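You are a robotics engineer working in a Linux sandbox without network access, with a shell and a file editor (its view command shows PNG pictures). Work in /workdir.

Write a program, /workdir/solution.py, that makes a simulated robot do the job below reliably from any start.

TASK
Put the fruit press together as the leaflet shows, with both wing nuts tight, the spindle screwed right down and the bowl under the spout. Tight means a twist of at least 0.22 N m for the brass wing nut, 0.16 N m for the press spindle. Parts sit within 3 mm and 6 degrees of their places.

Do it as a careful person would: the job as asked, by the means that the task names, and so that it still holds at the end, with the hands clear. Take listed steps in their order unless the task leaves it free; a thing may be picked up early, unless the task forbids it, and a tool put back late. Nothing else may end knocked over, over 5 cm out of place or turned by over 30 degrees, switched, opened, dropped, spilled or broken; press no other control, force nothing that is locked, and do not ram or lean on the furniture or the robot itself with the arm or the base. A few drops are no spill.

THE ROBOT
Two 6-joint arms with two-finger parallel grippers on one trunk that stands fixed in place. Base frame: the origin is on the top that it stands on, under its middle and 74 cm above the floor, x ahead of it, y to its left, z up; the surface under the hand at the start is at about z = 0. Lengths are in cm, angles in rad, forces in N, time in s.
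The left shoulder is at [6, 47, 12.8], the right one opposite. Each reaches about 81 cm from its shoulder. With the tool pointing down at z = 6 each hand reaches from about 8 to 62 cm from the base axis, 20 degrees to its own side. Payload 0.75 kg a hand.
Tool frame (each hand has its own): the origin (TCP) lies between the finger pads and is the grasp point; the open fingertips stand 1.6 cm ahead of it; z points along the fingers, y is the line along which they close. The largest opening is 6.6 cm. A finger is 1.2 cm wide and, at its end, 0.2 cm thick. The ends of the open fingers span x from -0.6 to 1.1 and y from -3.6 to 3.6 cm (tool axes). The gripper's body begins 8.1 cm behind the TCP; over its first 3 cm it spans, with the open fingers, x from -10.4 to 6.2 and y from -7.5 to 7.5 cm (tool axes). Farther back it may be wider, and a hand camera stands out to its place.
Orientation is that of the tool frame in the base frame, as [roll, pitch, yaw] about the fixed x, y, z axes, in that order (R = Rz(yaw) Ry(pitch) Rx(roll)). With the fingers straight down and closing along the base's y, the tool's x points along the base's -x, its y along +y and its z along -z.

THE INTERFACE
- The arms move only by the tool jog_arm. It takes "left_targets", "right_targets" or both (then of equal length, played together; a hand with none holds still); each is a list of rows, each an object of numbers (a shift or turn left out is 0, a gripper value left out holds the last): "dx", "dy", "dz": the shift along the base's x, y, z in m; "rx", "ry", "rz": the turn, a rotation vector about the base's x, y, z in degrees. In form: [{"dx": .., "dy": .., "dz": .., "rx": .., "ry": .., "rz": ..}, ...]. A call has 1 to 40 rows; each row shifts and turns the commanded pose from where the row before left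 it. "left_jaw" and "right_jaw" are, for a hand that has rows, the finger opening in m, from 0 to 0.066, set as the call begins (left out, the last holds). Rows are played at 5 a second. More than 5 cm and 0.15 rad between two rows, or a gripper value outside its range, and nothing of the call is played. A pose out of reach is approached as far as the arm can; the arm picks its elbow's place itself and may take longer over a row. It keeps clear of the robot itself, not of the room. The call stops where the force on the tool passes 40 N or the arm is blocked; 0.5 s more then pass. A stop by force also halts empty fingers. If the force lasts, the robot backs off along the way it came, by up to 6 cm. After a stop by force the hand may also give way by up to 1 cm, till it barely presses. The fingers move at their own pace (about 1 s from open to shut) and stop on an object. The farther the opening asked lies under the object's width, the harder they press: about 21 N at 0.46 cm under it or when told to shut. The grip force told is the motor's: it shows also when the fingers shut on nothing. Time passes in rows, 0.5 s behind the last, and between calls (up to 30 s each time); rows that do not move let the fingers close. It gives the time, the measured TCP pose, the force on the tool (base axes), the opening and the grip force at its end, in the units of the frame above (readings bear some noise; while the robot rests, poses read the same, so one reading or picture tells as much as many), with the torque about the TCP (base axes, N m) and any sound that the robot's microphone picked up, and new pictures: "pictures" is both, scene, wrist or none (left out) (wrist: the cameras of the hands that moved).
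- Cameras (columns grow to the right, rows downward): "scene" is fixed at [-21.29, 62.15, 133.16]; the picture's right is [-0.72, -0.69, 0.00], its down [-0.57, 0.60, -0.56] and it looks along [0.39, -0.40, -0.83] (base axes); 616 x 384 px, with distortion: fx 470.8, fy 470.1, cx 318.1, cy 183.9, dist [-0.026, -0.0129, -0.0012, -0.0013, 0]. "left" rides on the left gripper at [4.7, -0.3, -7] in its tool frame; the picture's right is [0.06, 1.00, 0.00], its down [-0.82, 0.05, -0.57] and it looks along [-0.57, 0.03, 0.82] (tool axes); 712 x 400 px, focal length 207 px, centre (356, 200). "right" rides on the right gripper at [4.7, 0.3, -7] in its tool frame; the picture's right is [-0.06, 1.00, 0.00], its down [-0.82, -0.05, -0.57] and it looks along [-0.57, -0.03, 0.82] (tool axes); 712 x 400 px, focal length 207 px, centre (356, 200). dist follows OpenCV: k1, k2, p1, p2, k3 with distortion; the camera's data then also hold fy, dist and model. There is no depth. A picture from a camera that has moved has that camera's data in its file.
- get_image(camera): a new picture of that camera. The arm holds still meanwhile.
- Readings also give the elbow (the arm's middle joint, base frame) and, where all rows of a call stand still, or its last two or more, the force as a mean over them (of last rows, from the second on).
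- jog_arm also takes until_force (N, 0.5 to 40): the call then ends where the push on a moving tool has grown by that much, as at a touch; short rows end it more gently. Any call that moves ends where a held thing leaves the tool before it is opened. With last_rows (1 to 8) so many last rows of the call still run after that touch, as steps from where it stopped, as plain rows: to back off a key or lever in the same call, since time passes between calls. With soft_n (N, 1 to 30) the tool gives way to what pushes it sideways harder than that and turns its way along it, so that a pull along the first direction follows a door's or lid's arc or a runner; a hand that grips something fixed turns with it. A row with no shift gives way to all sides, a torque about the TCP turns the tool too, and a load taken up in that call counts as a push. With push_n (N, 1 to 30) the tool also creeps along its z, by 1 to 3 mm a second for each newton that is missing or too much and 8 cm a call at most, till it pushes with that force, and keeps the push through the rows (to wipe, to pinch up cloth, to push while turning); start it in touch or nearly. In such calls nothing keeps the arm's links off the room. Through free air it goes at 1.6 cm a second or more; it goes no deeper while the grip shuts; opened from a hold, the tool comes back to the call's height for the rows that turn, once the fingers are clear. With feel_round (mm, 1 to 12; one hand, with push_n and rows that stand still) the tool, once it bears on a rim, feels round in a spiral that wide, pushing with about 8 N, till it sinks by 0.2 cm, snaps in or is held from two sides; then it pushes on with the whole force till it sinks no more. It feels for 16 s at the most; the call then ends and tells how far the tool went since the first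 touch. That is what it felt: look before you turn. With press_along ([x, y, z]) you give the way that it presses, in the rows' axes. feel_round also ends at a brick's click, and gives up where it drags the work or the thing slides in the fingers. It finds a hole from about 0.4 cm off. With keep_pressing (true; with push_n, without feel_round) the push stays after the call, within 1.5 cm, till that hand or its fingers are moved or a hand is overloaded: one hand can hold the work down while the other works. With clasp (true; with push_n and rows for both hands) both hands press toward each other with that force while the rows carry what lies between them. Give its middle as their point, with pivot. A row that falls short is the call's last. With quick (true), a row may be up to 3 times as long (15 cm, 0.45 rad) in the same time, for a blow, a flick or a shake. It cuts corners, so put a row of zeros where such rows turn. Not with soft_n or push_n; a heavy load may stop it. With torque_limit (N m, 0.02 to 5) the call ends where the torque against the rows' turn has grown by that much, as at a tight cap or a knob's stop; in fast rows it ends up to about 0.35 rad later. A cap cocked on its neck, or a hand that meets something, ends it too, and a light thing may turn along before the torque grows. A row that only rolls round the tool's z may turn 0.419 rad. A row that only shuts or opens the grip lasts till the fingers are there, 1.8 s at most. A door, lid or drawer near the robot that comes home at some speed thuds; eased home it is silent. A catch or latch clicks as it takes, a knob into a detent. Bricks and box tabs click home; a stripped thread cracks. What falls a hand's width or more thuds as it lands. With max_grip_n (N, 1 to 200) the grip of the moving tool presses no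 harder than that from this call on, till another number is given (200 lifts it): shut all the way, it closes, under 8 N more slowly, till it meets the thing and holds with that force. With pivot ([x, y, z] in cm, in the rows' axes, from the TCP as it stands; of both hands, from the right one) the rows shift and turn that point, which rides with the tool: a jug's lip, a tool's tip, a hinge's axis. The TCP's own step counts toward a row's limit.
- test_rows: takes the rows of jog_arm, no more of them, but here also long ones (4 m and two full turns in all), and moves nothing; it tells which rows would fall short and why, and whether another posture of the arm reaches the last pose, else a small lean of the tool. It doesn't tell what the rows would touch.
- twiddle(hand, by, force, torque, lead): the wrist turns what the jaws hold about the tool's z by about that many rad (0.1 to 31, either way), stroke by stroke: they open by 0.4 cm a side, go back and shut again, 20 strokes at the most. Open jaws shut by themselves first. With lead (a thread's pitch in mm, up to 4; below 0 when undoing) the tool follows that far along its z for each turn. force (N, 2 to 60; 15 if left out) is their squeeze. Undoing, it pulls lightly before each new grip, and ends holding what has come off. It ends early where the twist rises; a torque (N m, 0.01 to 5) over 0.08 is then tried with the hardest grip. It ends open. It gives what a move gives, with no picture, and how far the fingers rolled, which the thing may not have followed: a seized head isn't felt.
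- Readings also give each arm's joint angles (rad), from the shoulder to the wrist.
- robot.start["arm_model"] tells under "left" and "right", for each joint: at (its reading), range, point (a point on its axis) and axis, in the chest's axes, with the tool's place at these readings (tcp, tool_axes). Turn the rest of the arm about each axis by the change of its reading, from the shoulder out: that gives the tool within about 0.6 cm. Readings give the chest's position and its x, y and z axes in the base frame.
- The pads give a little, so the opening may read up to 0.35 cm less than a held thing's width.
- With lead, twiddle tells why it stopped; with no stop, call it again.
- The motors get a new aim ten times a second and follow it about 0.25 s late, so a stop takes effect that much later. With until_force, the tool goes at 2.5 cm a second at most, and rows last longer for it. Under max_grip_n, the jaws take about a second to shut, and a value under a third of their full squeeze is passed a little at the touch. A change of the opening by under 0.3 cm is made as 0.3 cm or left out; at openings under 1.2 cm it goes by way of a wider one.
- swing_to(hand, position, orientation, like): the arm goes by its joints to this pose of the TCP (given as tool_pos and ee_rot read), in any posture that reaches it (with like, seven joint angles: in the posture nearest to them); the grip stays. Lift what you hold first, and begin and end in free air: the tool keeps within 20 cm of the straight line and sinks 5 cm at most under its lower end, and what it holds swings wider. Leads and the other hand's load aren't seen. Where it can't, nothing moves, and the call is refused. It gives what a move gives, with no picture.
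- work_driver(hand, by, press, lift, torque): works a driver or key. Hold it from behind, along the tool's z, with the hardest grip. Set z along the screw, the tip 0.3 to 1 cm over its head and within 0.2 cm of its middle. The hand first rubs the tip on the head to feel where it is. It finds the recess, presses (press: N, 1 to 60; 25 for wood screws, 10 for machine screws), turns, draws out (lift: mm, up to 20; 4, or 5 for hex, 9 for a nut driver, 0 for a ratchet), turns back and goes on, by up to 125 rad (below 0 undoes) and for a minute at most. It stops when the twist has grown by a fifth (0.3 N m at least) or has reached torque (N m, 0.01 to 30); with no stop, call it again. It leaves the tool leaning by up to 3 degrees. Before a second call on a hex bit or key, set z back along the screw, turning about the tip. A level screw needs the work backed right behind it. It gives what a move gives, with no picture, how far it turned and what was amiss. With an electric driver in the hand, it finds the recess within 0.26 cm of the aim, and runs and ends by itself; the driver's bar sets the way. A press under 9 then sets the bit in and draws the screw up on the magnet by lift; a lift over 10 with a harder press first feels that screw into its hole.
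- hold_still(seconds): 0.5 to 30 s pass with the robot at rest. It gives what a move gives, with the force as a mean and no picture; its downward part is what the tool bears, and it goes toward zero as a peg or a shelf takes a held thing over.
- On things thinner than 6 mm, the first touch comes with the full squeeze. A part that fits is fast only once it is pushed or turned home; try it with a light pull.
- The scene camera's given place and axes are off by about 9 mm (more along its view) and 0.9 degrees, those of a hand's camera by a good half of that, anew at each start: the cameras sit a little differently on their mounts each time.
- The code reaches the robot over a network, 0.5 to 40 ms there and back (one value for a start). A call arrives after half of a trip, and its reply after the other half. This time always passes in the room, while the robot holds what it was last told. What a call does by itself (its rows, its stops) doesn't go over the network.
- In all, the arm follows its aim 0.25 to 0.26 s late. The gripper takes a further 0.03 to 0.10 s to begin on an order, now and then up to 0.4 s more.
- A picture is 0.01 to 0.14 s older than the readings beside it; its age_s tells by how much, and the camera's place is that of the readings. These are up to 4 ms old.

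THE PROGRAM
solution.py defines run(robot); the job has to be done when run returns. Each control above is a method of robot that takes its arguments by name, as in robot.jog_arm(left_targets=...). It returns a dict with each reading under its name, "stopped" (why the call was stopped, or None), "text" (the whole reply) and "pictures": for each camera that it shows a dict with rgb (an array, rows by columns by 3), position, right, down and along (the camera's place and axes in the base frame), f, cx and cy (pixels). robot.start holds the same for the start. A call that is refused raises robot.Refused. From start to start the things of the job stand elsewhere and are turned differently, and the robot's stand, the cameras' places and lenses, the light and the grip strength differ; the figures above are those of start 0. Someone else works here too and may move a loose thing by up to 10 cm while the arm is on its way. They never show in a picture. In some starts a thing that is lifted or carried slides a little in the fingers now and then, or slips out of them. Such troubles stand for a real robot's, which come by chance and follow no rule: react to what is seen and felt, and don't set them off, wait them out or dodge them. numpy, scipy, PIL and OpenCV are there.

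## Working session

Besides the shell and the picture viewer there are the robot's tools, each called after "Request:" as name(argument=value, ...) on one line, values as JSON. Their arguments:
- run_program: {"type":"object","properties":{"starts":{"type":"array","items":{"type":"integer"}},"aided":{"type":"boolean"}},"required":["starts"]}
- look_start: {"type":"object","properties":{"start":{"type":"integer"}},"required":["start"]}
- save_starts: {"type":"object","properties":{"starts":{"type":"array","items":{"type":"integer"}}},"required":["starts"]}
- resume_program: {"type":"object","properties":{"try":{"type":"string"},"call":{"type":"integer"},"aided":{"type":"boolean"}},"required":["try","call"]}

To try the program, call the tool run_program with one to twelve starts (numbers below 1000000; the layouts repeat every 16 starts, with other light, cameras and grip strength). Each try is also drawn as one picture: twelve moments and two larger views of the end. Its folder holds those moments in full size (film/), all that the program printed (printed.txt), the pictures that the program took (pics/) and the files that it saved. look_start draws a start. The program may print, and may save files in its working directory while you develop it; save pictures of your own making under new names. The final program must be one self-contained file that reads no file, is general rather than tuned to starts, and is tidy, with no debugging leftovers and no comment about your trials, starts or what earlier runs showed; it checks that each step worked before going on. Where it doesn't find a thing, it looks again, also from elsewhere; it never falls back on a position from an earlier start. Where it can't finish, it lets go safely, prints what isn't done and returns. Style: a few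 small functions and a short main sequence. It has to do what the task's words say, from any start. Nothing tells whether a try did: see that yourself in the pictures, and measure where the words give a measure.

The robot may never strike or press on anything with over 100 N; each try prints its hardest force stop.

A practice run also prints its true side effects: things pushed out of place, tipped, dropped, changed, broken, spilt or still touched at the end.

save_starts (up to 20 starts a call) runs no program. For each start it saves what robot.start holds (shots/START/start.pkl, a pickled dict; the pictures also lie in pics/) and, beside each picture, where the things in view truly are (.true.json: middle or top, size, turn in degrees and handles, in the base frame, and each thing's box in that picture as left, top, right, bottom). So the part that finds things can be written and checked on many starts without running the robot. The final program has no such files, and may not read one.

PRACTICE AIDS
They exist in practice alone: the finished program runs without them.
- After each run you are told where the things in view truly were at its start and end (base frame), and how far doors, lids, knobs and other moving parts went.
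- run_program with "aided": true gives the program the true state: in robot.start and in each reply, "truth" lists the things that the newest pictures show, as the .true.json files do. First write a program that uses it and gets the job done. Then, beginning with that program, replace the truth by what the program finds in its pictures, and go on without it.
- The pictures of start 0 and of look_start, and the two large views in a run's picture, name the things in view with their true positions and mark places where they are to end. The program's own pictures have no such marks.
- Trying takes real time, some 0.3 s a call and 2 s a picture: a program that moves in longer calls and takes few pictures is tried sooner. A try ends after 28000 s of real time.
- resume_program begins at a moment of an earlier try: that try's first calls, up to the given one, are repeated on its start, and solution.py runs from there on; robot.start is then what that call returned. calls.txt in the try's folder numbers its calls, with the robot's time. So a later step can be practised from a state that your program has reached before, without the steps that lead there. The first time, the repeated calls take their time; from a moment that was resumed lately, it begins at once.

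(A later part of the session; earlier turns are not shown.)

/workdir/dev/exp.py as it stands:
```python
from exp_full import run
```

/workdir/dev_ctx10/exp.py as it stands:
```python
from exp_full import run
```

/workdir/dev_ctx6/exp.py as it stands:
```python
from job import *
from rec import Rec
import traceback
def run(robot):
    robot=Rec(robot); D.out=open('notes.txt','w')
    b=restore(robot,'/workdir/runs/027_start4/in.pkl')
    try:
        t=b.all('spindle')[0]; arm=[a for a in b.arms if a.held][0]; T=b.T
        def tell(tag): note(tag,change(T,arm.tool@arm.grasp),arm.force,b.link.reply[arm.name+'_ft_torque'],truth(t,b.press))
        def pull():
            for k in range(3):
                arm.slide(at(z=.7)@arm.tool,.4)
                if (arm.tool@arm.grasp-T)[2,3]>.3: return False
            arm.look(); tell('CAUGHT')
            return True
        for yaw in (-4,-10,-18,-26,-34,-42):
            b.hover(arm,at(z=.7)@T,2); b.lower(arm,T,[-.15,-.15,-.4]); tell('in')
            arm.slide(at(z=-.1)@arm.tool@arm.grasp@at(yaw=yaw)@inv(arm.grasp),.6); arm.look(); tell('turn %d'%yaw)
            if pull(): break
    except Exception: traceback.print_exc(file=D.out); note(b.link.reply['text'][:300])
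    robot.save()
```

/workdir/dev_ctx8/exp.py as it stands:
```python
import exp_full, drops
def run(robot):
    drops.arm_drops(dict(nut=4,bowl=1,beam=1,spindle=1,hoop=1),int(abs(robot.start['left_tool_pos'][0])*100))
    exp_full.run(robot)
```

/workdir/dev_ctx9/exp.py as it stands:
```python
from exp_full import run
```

```bash
cd /workdir; ls; ls dev; wc -l dev/*.py | tail -30; cat solution.py
```

```text
dev
dev_ctx10
dev_ctx6
dev_ctx8
dev_ctx9
pics
runs
shots
solution.py
solution_explore1.py
start0
v
vz.py
__pycache__
a1.py
a2.py
a3.py
a4.py
all0.pkl
all1.pkl
all10.pkl
all11.pkl
all12.pkl
all13.pkl
all14.pkl
all15.pkl
all2.pkl
all3.pkl
all4.pkl
all5.pkl
all6.pkl
all7.pkl
all8.pkl
all9.pkl
arm.py
ba.py
build.py
c1.py
c2.py
c3.py
cal0.pkl
cal1.pkl
cal10.pkl
cal11.pkl
cal12.pkl
cal13.pkl
cal14.pkl
cal15.pkl
cal2.pkl
cal3.pkl
cal4.pkl
cal5.pkl
cal6.pkl
cal7.pkl
cal8.pkl
cal9.pkl
d1.py
data.py
dbg.py
dims.py
drops.py
e1.py
e2.py
ed.py
exp.py
exp_full.py
exp_rows.py
eye.py
f0.py
f1.py
f2.pkl
f2.py
f3.py
fin.py
g1.py
h1.py
hands.py
head.txt
j1.py
j2.py
job.py
k1.py
k2.py
lab.py
lg.py
m1.pkl
m1.py
m2.pkl
m2.py
m3.pkl
m3.py
main.py
models0.py
o1
o2
old.py
parts.py
plan.py
q1.py
q10.py
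q11.py
q12.py
q13.py
q14.py
q2.py
q3.py
q4.py
q5.py
q6.py
q7.py
q8.py
q9.py
r1.py
rec.py
rep.py
replay.py
s1.py
self.pkl
sh.py
sight.py
stub.txt
t1.py
t10.py
t11.py
t2.py
t3.py
t4.py
t5.py
t6.py
t7.py
t8.py
t9.py
tints.pkl
tx.py
u1.py
u2.py
u3.py
u4.py
u5.py
u6.py
u7.py
u8.py
u9.py
vw.py
w0.pkl
w1.pkl
w10.pkl
w11.pkl
w12.pkl
w13.pkl
w14.pkl
w15.pkl
w2.pkl
w3.pkl
w4.pkl
w5.pkl
w6.pkl
w7.pkl
w8.pkl
w9.pkl
    44 dev/r1.py
    12 dev/rec.py
    20 dev/rep.py
    34 dev/replay.py
    18 dev/s1.py
     8 dev/sh.py
   255 dev/sight.py
    20 dev/t1.py
    10 dev/t10.py
    16 dev/t11.py
    18 dev/t2.py
     7 dev/t3.py
    18 dev/t4.py
    15 dev/t5.py
    11 dev/t6.py
    29 dev/t7.py
    20 dev/t8.py
     9 dev/t9.py
    11 dev/tx.py
     8 dev/u1.py
    27 dev/u2.py
    22 dev/u3.py
    19 dev/u4.py
    16 dev/u5.py
    15 dev/u6.py
    16 dev/u7.py
    21 dev/u8.py
    22 dev/u9.py
    26 dev/vw.py
  3399 total
import sys; sys.path.insert(0,'/workdir/dev')
from exp import run
```

```bash
cd /workdir/dev; cat head.txt; cat arm.py
```

```text
"""Puts the fruit press together.

The hand cameras survey the table. Models of the parts are fitted to the edges in their pictures, which also gives
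the errors of the arms' readings. Each part is then taken, lined up by sight and put in its place in the order of the
leaflet, and looked at again. The wing nuts and the spindle are turned by the open fingers, as by a fork, till their
twist stops the wrist. Lengths are in cm.
"""
import copy
import itertools
from collections import namedtuple

import cv2
import numpy as np
from scipy.optimize import least_squares, linprog
from scipy.sparse.csgraph import dijkstra
from scipy.spatial import Delaunay
from scipy.spatial.transform import Rotation
from parts import *

# ---------------------------------------------------------------- the arms

DOWN = pose(R=np.diag([-1.0, 1, -1]))
UPPER, CRANK = np.hypot(5.955, 30), np.arctan2(5.955, 30)
FORE, HAND, REACH = 30.0, 19.97, 59.7
LOW, HIGH = np.array([-2.9, -1.3, 0.3, -2.4, 0.2, -2.95]), np.array([2.9, 1.17, 2.75, 2.4, 2.14, 2.95])
BAND = np.radians([0.28, 0.5, 0.45, 0.1, 0.06, 0.3])
DROOP = np.radians([0, -0.45, 0, 0, -1, 0])
FELL_SHORT = 'the arm fell short'
CAL_SIGMA = np.r_[np.radians([0.7, 0.8, 0.8, 3.5, 3.5, 3.5]), 0.35, 0.35, 0.7, [0.006] * 3, 1, 1, 1, 0.01, 0.01]


def spin(axis, a):
    """Turns about y (1) or z (2) by an array of angles."""
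    T = np.tile(np.eye(4), np.shape(a) + (1, 1))
    i, j = (axis + 1) % 3, (axis + 2) % 3
    T[..., i, i] = T[..., j, j] = np.cos(a)
    T[..., j, i], T[..., i, j] = np.sin(a), -np.sin(a)
    return T


def aimed(p, yaw, tilt=0.0):
    """The tool at p with its camera facing yaw, the fingers leaning that way by tilt."""
    return at(*p, yaw) @ turn('y', -tilt) @ DOWN


def links(shoulder, q):
    """The frames of the upper arm, the forearm and the tool."""
    q = np.moveaxis(q, -1, 0)
    upper = pose(shoulder) @ spin(2, q[0]) @ spin(1, q[1])
    fore = upper @ at(5.955, 0, 30) @ spin(1, q[2])
    return upper, fore, fore @ at(z=FORE) @ spin(2, q[3]) @ spin(1, q[4]) @ spin(2, q[5]) @ at(z=HAND)


def joints(shoulder, T):
    """The joint angles for tool poses; the arm is straight where they lie too far."""
    w = np.moveaxis(T[..., :3, 3] - HAND * T[..., :3, 2] - shoulder, -1, 0)
    out = np.hypot(w[0], w[1])
    bend = np.arccos(np.clip((out ** 2 + w[2] ** 2 - UPPER ** 2 - FORE ** 2) / (2 * UPPER * FORE), -1, 1))
    waist = np.arctan2(w[1], w[0])
    lift = np.arctan2(out, w[2]) - np.arctan2(FORE * np.sin(bend), UPPER + FORE * np.cos(bend))
    M = spin(1, -lift - bend) @ spin(2, -waist) @ T
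    return np.stack([waist, lift - CRANK, bend + CRANK, np.arctan2(M[..., 1, 2], M[..., 0, 2]),
                     np.arccos(np.clip(M[..., 2, 2], -1, 1)), np.arctan2(M[..., 2, 1], -M[..., 2, 0])], -1)


def span(q):
    return np.sqrt(UPPER ** 2 + FORE ** 2 + 2 * UPPER * FORE * np.cos(q[..., 2] - CRANK))


def reachable(q, spare=0.0):
    return ((q > LOW + 0.08 * spare) & (q < HIGH - 0.08 * spare)).all(-1) & (span(q) < REACH - spare)


class Mishap(Exception):
    """Something went otherwise than planned."""


class Gone(Mishap):
    """A thing isn't where it was expected."""


class Link:
    """The robot with its newest reply."""

    def __init__(self, robot):
        self.robot, self.reply = robot, robot.start

    def jog(self, **arguments):
        try:
            self.reply = self.robot.jog_arm(**arguments)
        except self.robot.Refused as refusal:
            raise Mishap(f'a move was refused: {refusal}') from refusal
        return self.reply


class Arm:
    """One arm. Its readings are corrected by cal: joint offsets, camera mount, base shift and sag."""

    def __init__(self, link, name):
        start = link.reply
        self.link, self.name, self.side = link, name, 1 if name == 'left' else -1
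        self.shoulder = np.add(start['chest position'], start['arm_model'][name]['point'][1])
        self.mount = inv(self.reading()) @ View(start['pictures'][name]).T
        self.cal, self.slack = np.zeros(len(CAL_SIGMA)), np.zeros(6)
        self.aim = pose(self.reading()[:3, 3]) @ DOWN
        self.held = self.grip = self.grasp = None
        self.greens, self.sightings = [], []

    def reading(self):
        turned = Rotation.from_euler('xyz', self.link.reply[self.name + '_ee_rot'])
        return pose(self.link.reply[self.name + '_tool_pos'], turned.as_matrix())

    @property
    def q(self):
        return joints(self.shoulder, self.reading())

    @property
    def width(self):
        return self.link.reply[self.name + '_gripper_width']

    @property
    def holds(self):
        return self.width > 0.5

    @property
    def force(self):
        return np.array(self.link.reply[self.name + '_force'])

    @property
    def tool(self):
        return self.place(self.q)

    def error(self, q, cal):
        fore = np.sin(q[..., 1] + q[..., 2])
        sag = np.zeros(q.shape)
        sag[..., 1], sag[..., 2] = cal[15] * (np.sin(q[..., 1] + CRANK) + 0.7 * fore - 1), cal[16] * (fore - 1)
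        return cal[:6] + sag

    def place(self, q, cal=None):
        """Where the tool truly is at these joint readings."""
        cal = self.cal if cal is None else cal
        return links(self.shoulder + cal[12:15], q + self.error(q, cal))[2]

    def camera(self, q, cal=None):
        cal = self.cal if cal is None else cal
        return self.place(q, cal) @ self.mount @ nudge(cal[6:12])

    def solve(self, T):
        """The joint readings at which the tool is truly at T."""
        q = joints(self.shoulder + self.cal[12:15], T)
        return q - self.error(q, self.cal)

    def look(self):
        self.play([], pictures='wrist')
        return self.view()

    def view(self):
        """The picture of the newest reply."""
        view = View(self.link.reply['pictures'][self.name])
        view.arm, view.q, view.width = self, self.q, self.width
        tint = view.tints()[::4, ::4]
        table = (abs(tint[..., 0] + tint[..., 1] + 0.35) < 0.1) & (abs(tint[..., 0] + 0.11) < 0.17) & (tint[..., 2] > 4)
        if table.sum() > 500:
            self.greens.append(np.median(tint[table], 0))
        view.paint(np.median(self.greens or [(-0.11, -0.25, 4.9)], 0))
        self.mask(view)
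        return view

    def mask(self, view):
        """Blind a view where the fingers show."""
        view.T, blind = self.mount @ nudge(self.cal[6:12]), np.zeros_like(view.blind)
        bulge = np.array([[x, y, z] for x, z in ((1.9, -3), (-2.4, -5.3), (-2.6, -6.8)) for y in (0.5, 14)])
        for side in (-1, 1):
            for section in (FINGER_TIP, bulge):
                uv = view.pixels((np.r_[FINGER_ROOT, section] + [0, view.width / 2, 0]) * [1, side, 1])
                cv2.fillConvexPoly(blind, cv2.convexHull(np.rint(uv).astype(np.int32)), 1)
        view.T, view.blind = self.camera(view.q), cv2.dilate(blind, np.ones((7, 7), np.uint8))

    def send(self, rows, **options):
        """Play rows; returns why they were cut short, or None."""
        for k in range(0, len(rows), 40):
            reply = self.link.jog(**{self.name + '_targets': rows[k:k + 40]}, **options)
            if reply['stopped'] or 'out of reach' in reply['text']:
                return reply['stopped'] or FELL_SHORT
        return None

    def tug(self, up):
        """Shift the commanded pose straight up, whether or not the tool can follow."""
        self.aim = at(z=up) @ self.aim
        return self.send([{'dz': up / 300}] * 3 + [{}])

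    def play(self, path, hold=1, jaw=None, **options):
        """Run through joint readings, one a row, leading each joint by its friction's dead band."""
        start, slack, run, aims = self.q, self.slack, np.zeros(6), [self.q + self.slack]
        droop = DROOP + 0.85 * np.clip(joints(self.shoulder, self.aim) - aims[0] - DROOP, -0.06, 0.06)
        for q, last in zip(path, [start, *path]):
            slack = np.clip(slack + 25 * (q - last), -BAND, BAND)
            run = np.where(run * (q - last) < 0, 0, run) + q - last
            aims.append(q + slack)
        poses = links(self.shoulder, np.array(aims) + droop)[2]
        rows = []
        for a, b in zip(poses, poses[1:]):
            shift, turned = b[:3, 3] - a[:3, 3], step_of(b @ inv(a))[3:]
            n = int(max(np.linalg.norm(shift) / 4.9, np.linalg.norm(turned) / 0.148)) + 1
            rows += [dict(zip(('dx', 'dy', 'dz', 'rx', 'ry', 'rz'),
                              np.r_[shift / 100 / n, np.degrees(turned) / n].tolist()))] * n
        if jaw is not None:
            options[self.name + '_jaw'] = float(np.clip(jaw, 0, 6.6)) / 100
        stopped = self.send(rows + [{}] * hold, **options)
        if stopped:
            self.slack, self.aim = slack, links(self.shoulder, self.q + slack + DROOP)[2]
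        else:
            taken_up = np.maximum(abs(run), (self.q - start) * np.sign(run)) > 1.5 * BAND
            self.slack, self.aim = np.where(taken_up, slack, np.clip(aims[-1] - self.q, -BAND, BAND)), poses[-1]
        return stopped

    def spaced(self, way, pace):
        """Points along a way in joint space, one a row, with a gentle start and end."""
        way = np.array(way)
        fine = np.vstack([np.linspace(a, b, 12, endpoint=False) for a, b in zip(way, way[1:])] + [way[-1:]])
        T = links(self.shoulder, fine)[2]
        turned = Rotation.from_matrix(T[1:, :3, :3] @ T[:-1, :3, :3].transpose(0, 2, 1)).magnitude()
        length = np.r_[0, np.maximum(np.linalg.norm(np.diff(T[:, :3, 3], axis=0), axis=1) / pace,
                                     turned / min(0.13, 0.05 * pace)).cumsum()]
        n = int(length[-1]) + 1
        steps = np.minimum(1, 0.4 * np.minimum(np.arange(n + 2) + 1, n + 2 - np.arange(n + 2))) if n > 2 else np.ones(n)
        marks = steps.cumsum() / steps.sum() * length[-1]
        return np.array([np.interp(marks, length, column) for column in fine.T]).T

    def sweep(self, way, pace=4.0, **options):
        return self.play(self.spaced([self.q, *way], pace), **options)

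    def line(self, T, start=None):
        """The joint readings along a straight line to T."""
        start = self.tool if start is None else start
        shift, turned = T[:3, 3] - start[:3, 3], step_of(T @ inv(start))[3:]
        n = int(max(np.linalg.norm(shift) / 0.7, np.linalg.norm(turned) / 0.08)) + 1
        return self.solve(np.array([pose(start[:3, 3] + s * shift, nudge(np.r_[0, 0, 0, s * turned])[:3, :3]
                                         @ start[:3, :3]) for s in np.linspace(0, 1, n + 1)[1:]]))

    def slide(self, T, pace=1.0, **options):
        return self.sweep(self.line(T), pace, **options)

    def reach(self, T, pace):
        """Slide to T, making up for what friction holds back; False if something is in the way."""
        way = unit((T - self.tool)[:3, 3])
        for _ in range(3):
            stopped = self.slide(T, pace)
            if (T - self.tool)[:3, 3] @ way < 0.45:
                return True
            if stopped or self.force @ way < -7:
                break
        return False

    def settle(self, T, point=(0, 0, 1.2), within=0.05, tries=4, lever=3):
        """Creep till a point of the tool is where T has it, sparing joints that would have to turn round.

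        Returns how far it stays off. Where something is in the way, the arm isn't pushed on."""
        def miss(q):
            now = self.place(q)
            return np.r_[(put(T, point) - put(now, point)) * [1, 1, 0.3], step_of(T @ inv(now))[3:] * [3, 3, lever]]

        for _ in range(tries):
            q, wish = self.q, self.solve(T) - self.q
            if np.linalg.norm(miss(q)[:3]) < within and abs(wish).max() < 0.012 or np.linalg.norm(self.force) > 17:
                break
            free = (wish * self.slack > 0) | (abs(wish) > BAND)
            free[3:5] = True
            slopes = np.array([miss(q) - miss(q + 1e-4 * e) for e in np.eye(6)[free]]).T / 1e-4
            step = np.zeros(6)
            step[free] = np.linalg.solve(slopes.T @ slopes + np.eye(free.sum()), slopes.T @ miss(q))
            if self.play([q + step * ((step * self.slack > 0) | (abs(wish) > BAND) | (BAND < 0.002))], hold=2):
                break
        return np.linalg.norm(put(T, point) - put(self.tool, point))
```

```bash
cd /workdir/dev; cat job.py; cat main.py
```

```text
from hands import *

# ---------------------------------------------------------------- the job

ENTRY = dict(grid=1.4, plate=0, block=0, stave=1.4, hoop=1.4, beam=2.75, nut=0.6, spindle=0.45, bowl=0)
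SHORT = dict(hoop=0.8)
HOPELESS = 32
LOOSE = ('grid', 'plate', 'block', 'bowl')
PECKS = ((0, 0), (0, 0), (0.12, 0), (-0.12, 0), (0, 0.1), (0, -0.1), (0.24, 0), (-0.24, 0),
         (0.12, 0.1), (-0.12, -0.1), (0.12, -0.1), (-0.12, 0.1), (0.36, 0), (-0.36, 0))
Thread = namedtuple('Thread', 'seat pitch hub fork depth play torque')
THREADS = dict(nut=Thread(17.86, 0.125, 0.92, 0.9, 0.55, 45, 0.22), spindle=Thread(14.2, 0.8, 1.1, 6.2, 1.1, 32, 0.16))


def caught(arm):
    """Start the held part in its thread with a small turn; a light pull tells whether it has taken."""
    arm.slide(at(z=-0.4) @ arm.tool, 0.3)
    arm.slide(at(z=-0.1) @ arm.tool @ arm.grasp @ at(yaw=-6) @ inv(arm.grasp), 0.5)
    start = arm.tool[2, 3]
    for pulls in range(1, 9):
        stopped = arm.tug(0.6)
        note('caught', arm.tool[2, 3] - start, arm.force)  # dev
        if arm.tool[2, 3] - start > 0.35:
            return False
        if stopped or arm.force[2] < -10:
            break
    if not stopped:
        arm.tug(0.6 - 0.6 * pulls)
    note('eased', arm.tool[2, 3] - start, arm.force)  # dev
    return True


def seat(bench, arm, goal):
    """Put the held part in its place on the press, pecking round about for a place that holds it closely."""
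    kind = arm.held.kind
    entry, short = ENTRY[kind], SHORT.get(kind, 0)
    above = at(-2.8, 0, 0.6) @ goal if kind == 'bowl' else at(z=max(LIFT[kind], entry + 1)) @ goal
    heights = [entry - 0.6] * (entry - short > 1) + [short or -0.15] * (1 + (kind == 'spindle'))
    bench.travel(arm, bench.press.T @ above @ inv(arm.grasp))
    bench.hover(arm, bench.sight(bench.inspect(arm)) @ above, 1)
    bench.sight(bench.inspect(arm))
    seen = bench.consensus(arm, goal)
    for k, peck in enumerate([(0, 0)] * 5 if kind in LOOSE else PECKS):
        T = seen @ pose(put(at(yaw=yaw_of(goal @ inv(arm.grasp))), (*peck, 0))) @ goal
        bench.hover(arm, at(z=(0 if kind in LOOSE and k else entry) + 0.35) @ T)
        if bench.lower(arm, T, (0.15, 0.06) if kind in LOOSE else heights, 0.5 if kind == 'nut' else 0.35):
            off = np.linalg.norm((arm.tool @ arm.grasp - T)[:2, 3])
            if off < 0.1 + 0.03 * k if kind in LOOSE else kind not in THREADS or caught(arm):
                return bench.release(arm)
        bench.check(arm.slide(at(z=0.6) @ arm.tool, 0.4))
        bench.inspect(arm)
    raise Mishap(f'the {kind} does not go in')


def seat_beam(bench, arm, goal):
    """Thread the beam on the studs. It hides them, so the press is sighted from both sides first."""
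    above, offsets = at(z=LIFT['beam']) @ goal, []
    for x in (-5, 5):
        T = bench.press.T @ at(x) @ above @ inv(arm.grasp)
        if reachable(arm.solve(T)):
            bench.travel(arm, T)
            offsets.append(step_of(inv(bench.press.T) @ bench.sight(bench.inspect(arm))))
    seen = bench.press.T @ nudge(np.mean(offsets or [np.zeros(6)], 0))
    for x, y in PECKS:
        T = seen @ goal @ at(x, y)
        bench.hover(arm, at(z=ENTRY['beam'] + 0.8) @ T, 2)
        bench.inspect(arm)
        bench.hover(arm, at(z=ENTRY['beam'] + 0.45) @ T)
        bench.lower(arm, T, [ENTRY['beam'] - 0.5])
        for swing in (0.8, 1.6, 2.4, 0):
            bench.inspect(arm, SLID_GRASP)
            holes = put(arm.held.T, [(POST, 0, 0), (-POST, 0, 0)])
            depth = STUD_TOP - put(inv(seen), holes)[:, 2]
            note('depth', depth, arm.force)  # dev
            if depth.min() > 0.25:
                for height in (1.4, 0.6, -0.1):
                    bench.lower(arm, seen @ goal, [height])
                    bench.inspect(arm, SLID_GRASP)
                return bench.release(arm)
            if np.ptp(depth) < 0.4 or not swing:
                break
            stud = pose(holes[depth.argmax()])
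            way = np.array([at(z=-down, yaw=side * swing) for down, side in ((0.05, 1), (0.15, -1), (0.2, 0))])
            bench.check(arm.sweep(arm.solve(stud @ way @ inv(stud) @ arm.tool), 0.08))
        bench.check(arm.slide(at(z=LIFT['beam'] + 1) @ T @ inv(arm.grasp), 0.4))
    raise Mishap('the beam does not go on')


def nearest_seat(bench, thing, place):
    return min((bench.press.T @ T for T in place), key=lambda T: abs(step_of(inv(T) @ thing.T)[5]))


def sits(bench, thing, place):
    """Whether a part is well within the play that its place allows; a screwed one may be down to its seat."""
    goal = Thing(thing.kind, nearest_seat(bench, thing, place))
    off, turned = thing.middle - goal.middle, step_of(inv(goal.T) @ thing.T)[3:]
    askew = np.linalg.norm(turned[:2] if len(place) > 8 else turned)
    sunk = place[0][2, 3] - THREADS[thing.kind].seat if thing.kind in THREADS else 0
    aside, lean = (0.2, 0.09) if thing.kind in LOOSE else (0.7, 0.15)
    return np.hypot(*off[:2]) < aside and -0.3 - sunk < off[2] < 0.3 and askew < lean


def centre(bench, hoop, goal):
    """The hoop has play with the staves: push it to the middle with the pad of one finger."""
    pads = np.array([put(goal @ grip.T, PAD)[:2] for grip in NUDGES])
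    ways = unit(pads * (np.linalg.norm(pads, axis=1, keepdims=True) - 7))
    costs = np.vstack([effort(bench.room(hoop), arm, 'hoop', [bench.press.T @ goal], NUDGES) for arm in bench.arms])
    for k in range(6):
        off = (inv(bench.press.T) @ hoop.T)[:2, 3]
        cost = costs + [grip.cost for grip in NUDGES] + 20 * ways @ unit(off)
        i, j = np.unravel_index(cost.argmin(), cost.shape)
        arm, grip = bench.arms[i], NUDGES[j]
        note('CENTRE', off, cost.min(), arm.name, put(goal @ grip.T, PAD))  # dev
        if np.hypot(*off) < 0.17 or cost.min() > -5:
            return
        bench.travel(arm, bench.press.T @ goal @ grip.T @ at(z=-BACK), jaw=grip.opening)
        T = bench.sight(arm.look()) @ goal @ grip.T
        arm.settle(T @ at(z=0.2 - BACK), within=0.1)
        bench.check(arm.slide(T @ at(z=-0.4), 0.6))
        arm.settle(T, tries=3)
        arm.play([], hold=5, jaw=grip.width - 0.04 * k)
        note('nudged', change(T, arm.tool), arm.width, arm.force)  # dev
        arm.play([], hold=4, jaw=grip.opening)
        bench.check(arm.slide(T @ at(z=-BACK), 0.7))
        bench.measure(arm, hoop, [inv(bench.press.T) @ hoop.T, goal])


def plan(bench, thing, place, shunned=(), relays=True):
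    """The cost, arm, grip and goal of a part's next move, and whether that goal is on the press."""
    room, kind = bench.room(thing), thing.kind
    if kind in FALLS and thing.T[2, 2] < 0.7:
        return plan_righting(bench, room, thing, shunned)
    goals, stops = [bench.press.T @ at(z=SHORT.get(kind, 0)) @ T for T in place], []
    cost, arm, grip, k = hops(room, bench.arms, thing, GRIPS[kind], goals, stops, shunned)
    if cost > 8 and relays:
        rest, period, _ = RESTS[kind][0]
        stops = stopovers(room, thing.shape, rest, range(0, max(period, 15), 15))
        cost, arm, grip, k = hops(room, bench.arms, thing, GRIPS[kind], goals, stops, shunned)
    return cost, arm, grip, [*place, *stops][k], k < len(place)


def plan_righting(bench, room, thing, shunned):
    """The next move toward standing a fallen part up on the table."""
    fall = max(FALLS[thing.kind], key=lambda fall: fall.rest[2, :3] @ thing.T[2, :3])
    goals, stops = (stopovers(room, thing.shape, rest, range(0, 360, 15)) for rest in (fall.righted, fall.rest))
    cost, arm, grip, k = hops(room, bench.arms, thing, fall.grips, goals, stops, shunned)
    return cost, arm, grip, [*goals, *stops][k], False


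def move(bench, thing, place, shunned):
    """Take a part one move on: to its place, or to the table where one grip can't do it."""
    cost, arm, grip, goal, last = plan(bench, thing, place, shunned)
    note('PLAN', thing.kind, cost, arm.name, grip.width, 'tilt', round(np.degrees(np.arccos(-(thing.T @ grip.T)[2, 2]))), goal[:3, 3], 'up%.1f' % goal[2, 2], last)  # dev
    if cost > HOPELESS:
        bench.shove(thing)
        return shunned.clear()
    shunned.append((arm, grip))
    bench.take(arm, thing, grip)
    if last:
        (seat_beam if thing.kind == 'beam' else seat)(bench, arm, goal)
        bench.measure(arm, thing, [inv(bench.press.T) @ thing.T, goal])
    else:
        bench.set_down(arm, goal)
    shunned.pop()
    if last and not sits(bench, thing, place):
        note('MISHAP', 'not in place')  # dev
        bench.relocate(thing)


def install(bench, kind, place):
    """Bring a part to its place and screw it down if it has a thread, anew after a mishap."""
    thing = min((t for t in bench.all(kind) if not t.placed), key=lambda t: plan(bench, t, place, relays=False)[0])
    shunned = []
    for _ in range(14):
        try:
            if not sits(bench, thing, place):
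                move(bench, thing, place, shunned)
            if sits(bench, thing, place):
                if kind in THREADS:
                    keep(bench, kind + '_in%d' % sum(t.placed for t in bench.all(kind)))  # dev
                    screw(bench, thing, place[0])
                elif kind == 'hoop':
                    centre(bench, thing, place[0])
                elif kind not in LOOSE:
                    thing.T = nearest_seat(bench, thing, place)
                thing.placed = True
                return
        except Mishap as mishap:
            note('MISHAP', mishap, truth(thing))  # dev
            slipped, before = any(arm.held and not arm.holds for arm in bench.arms), thing.middle
            bench.recover(thing)
            if slipped or isinstance(mishap, Gone) and np.linalg.norm(thing.middle - before) > 1:
                del shunned[-1:]
    raise Mishap(f'the {kind} could not be put in its place')


def hardest_first(bench, kind):
    """The places of a kind, those first that are the hardest to get at once the others are filled."""
    def cost(place):
        filled = [(SHAPES[kind], bench.press.T @ other[0]) for other in PLACES[kind] if other is not place]
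        room = Room([thing.body for thing in bench.things if thing.kind != kind] + filled, bench.extent)
        return min((effort(room, arm, kind, [bench.press.T @ T for T in place], GRIPS[kind])
                    + [grip.cost for grip in GRIPS[kind]]).min() for arm in bench.arms)

    return sorted(PLACES[kind], key=cost, reverse=True) if len(PLACES[kind]) > 1 else PLACES[kind]


def fork(arm, thing):
    """The tool pose, as upright as the reach allows, with the open fingers astride a screwed part, and its tilt."""
    thread = THREADS[thing.kind]
    away = np.degrees(np.arctan2(*(thing.T[:3, 3] - arm.shoulder)[1::-1]))
    for tilt in range(0, 36, 2):
        rise = max(0, 1.4 * np.sin(np.radians(tilt)) + thread.depth - thread.fork + 0.35)
        centre = pose(put(thing.T, (0, 0, thread.fork + rise))) @ turn('z', away) @ turn('y', -tilt)
        tools = np.array([centre @ turn('z', yaw_of(thing.T) - away + flip) @ DOWN @ at(z=thread.depth - 1.54)
                          for flip in (0, 180)])
        q, back = arm.solve(tools), arm.solve(tools @ at(z=-BACK))
        if span(q).max() < REACH - 1 and span(back).max() < REACH - 0.3 and back[:, 4].max() < HIGH[4] - 0.04:
            return tools[np.where(q[:, 5] > LOW[5], q[:, 5], 9).argmin()], tilt
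    return None, np.inf


def unhook(arm, T, opening):
    """Draw the fork back from T; where the part holds on to it, turn back farther and try again."""
    for k, back in enumerate((0.3, 0.8, 0.8)):
        arm.sweep([arm.q - [0, 0, 0, 0, 0, back]], jaw=opening + 1 + k)
        for height in (BACK / 2, BACK):
            depth = put(inv(T), arm.tool[:3, 3])[2]
            if not arm.reach(arm.tool @ at(z=-max(height + depth, 0.3)), 1) and arm.force @ T[:3, 2] > 7:
                note('MISHAP', 'fork stuck', change(T, arm.tool), arm.force)  # dev
                break
        else:
            return


def stroke(arm, thing, sink):
    """Set the fork on a screwed part and turn it on by up to half a turn, aiming lower by sink as it tends to climb.

    Returns whether the twist stopped it at once, and how far the fork climbed."""
    thread, (T, tilt) = THREADS[thing.kind], fork(arm, thing)
    opening = 2 * thread.hub + 0.3 + 1.7 * thread.depth * np.tan(np.radians(tilt))
    if abs(arm.solve(T) - arm.q)[5] > 0.3:
        arm.sweep([arm.solve(T @ at(z=-BACK))])
    arm.slide(T @ at(z=0.3 - BACK))
    arm.settle(T @ at(z=0.3 - BACK), within=0.15, tries=2)
    tight, climb = False, 0.0
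    if arm.reach(T @ at(z=-1.2), 0.7) and arm.reach(T @ at(z=-0.2), 0.5):
        arm.settle(T, within=0.15, tries=2)
        arm.play([], hold=2, jaw=opening)
        start, end = arm.q, arm.solve(arm.tool @ at(z=sink))
        note('fork', tilt, change(T, arm.tool), np.degrees(start[5]), sink)  # dev
        end[5] = min(start[5] + np.radians(225), 2.85)
        stopped = arm.sweep([end], torque_limit=thread.torque + 0.12)
        turned = max(0, np.degrees(arm.q[5] - start[5]) - thread.play)
        note('turned', turned, change(T, arm.tool)[:3], arm.force, arm.link.reply[arm.name + '_ft_torque'], arm.width)  # dev
        tight, climb = 'torque' in (stopped or '') and turned < 20, -put(inv(T), arm.tool[:3, 3])[2]
        thing.T = thing.T @ at(z=-thread.pitch * turned / 360, yaw=-turned)
    else: note('MISHAP', 'fork blocked', change(T, arm.tool), arm.force)  # dev
    unhook(arm, T, opening)
    return tight, climb


def screw(bench, thing, goal):
    """Turn a nut or the spindle down till, on its seat, the twist has stopped it at once twice running."""
    thread, stops, sink = THREADS[thing.kind], 0, 0.1
    arm = min(bench.arms, key=lambda arm: fork(arm, thing)[1])
    bench.travel(arm, fork(arm, thing)[0] @ at(z=-BACK), jaw=2 * thread.hub + 1.5)
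    for _ in range(50):
        guesses = [inv(bench.press.T) @ thing.T @ at(yaw=yaw) for yaw in range(0, 180, 20)]
        found = bench.measure(arm, thing, guesses, (0.1, 0.1, 0.4, 0.01, 0.01, 0.3))
        thing.T = bench.press.T @ at(*goal[:2, 3], found[2, 3], yaw_of(found))
        if stops >= 2 and found[2, 3] < thread.seat + 0.25:
            return
        tight, climb = stroke(arm, thing, sink)
        stops, sink = (stops + 1) * tight, np.clip(sink + 0.5 * (climb - 0.15), 0, 0.5)
        arm.sweep([arm.solve(fork(arm, thing)[0] @ at(z=-BACK))])
    raise Mishap(f'the {thing.kind} does not get tight')
from job import *


def withdraw(bench):
    """Leave the hands empty and clear of the work."""
    for arm in bench.arms:
        try:
            if arm.held and arm.holds:
                bench.put_away(arm)
        except Mishap as mishap:
            print(f'The {arm.name} hand could not put its part away: {mishap}.')
    try:
        bench.go_home()
    except Mishap as mishap:
        print(f'The hands could not go home: {mishap}.')


def run(robot):
    bench, left = Bench(robot), list(PLACES)
    try:
        bench.survey()
        for kind in PLACES:
            for place in hardest_first(bench, kind):
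                install(bench, kind, place)
            left.remove(kind)
    except Mishap as mishap:
        print(f'Stopped: {mishap}. Not done: {", ".join(left)}.')
    withdraw(bench)
```

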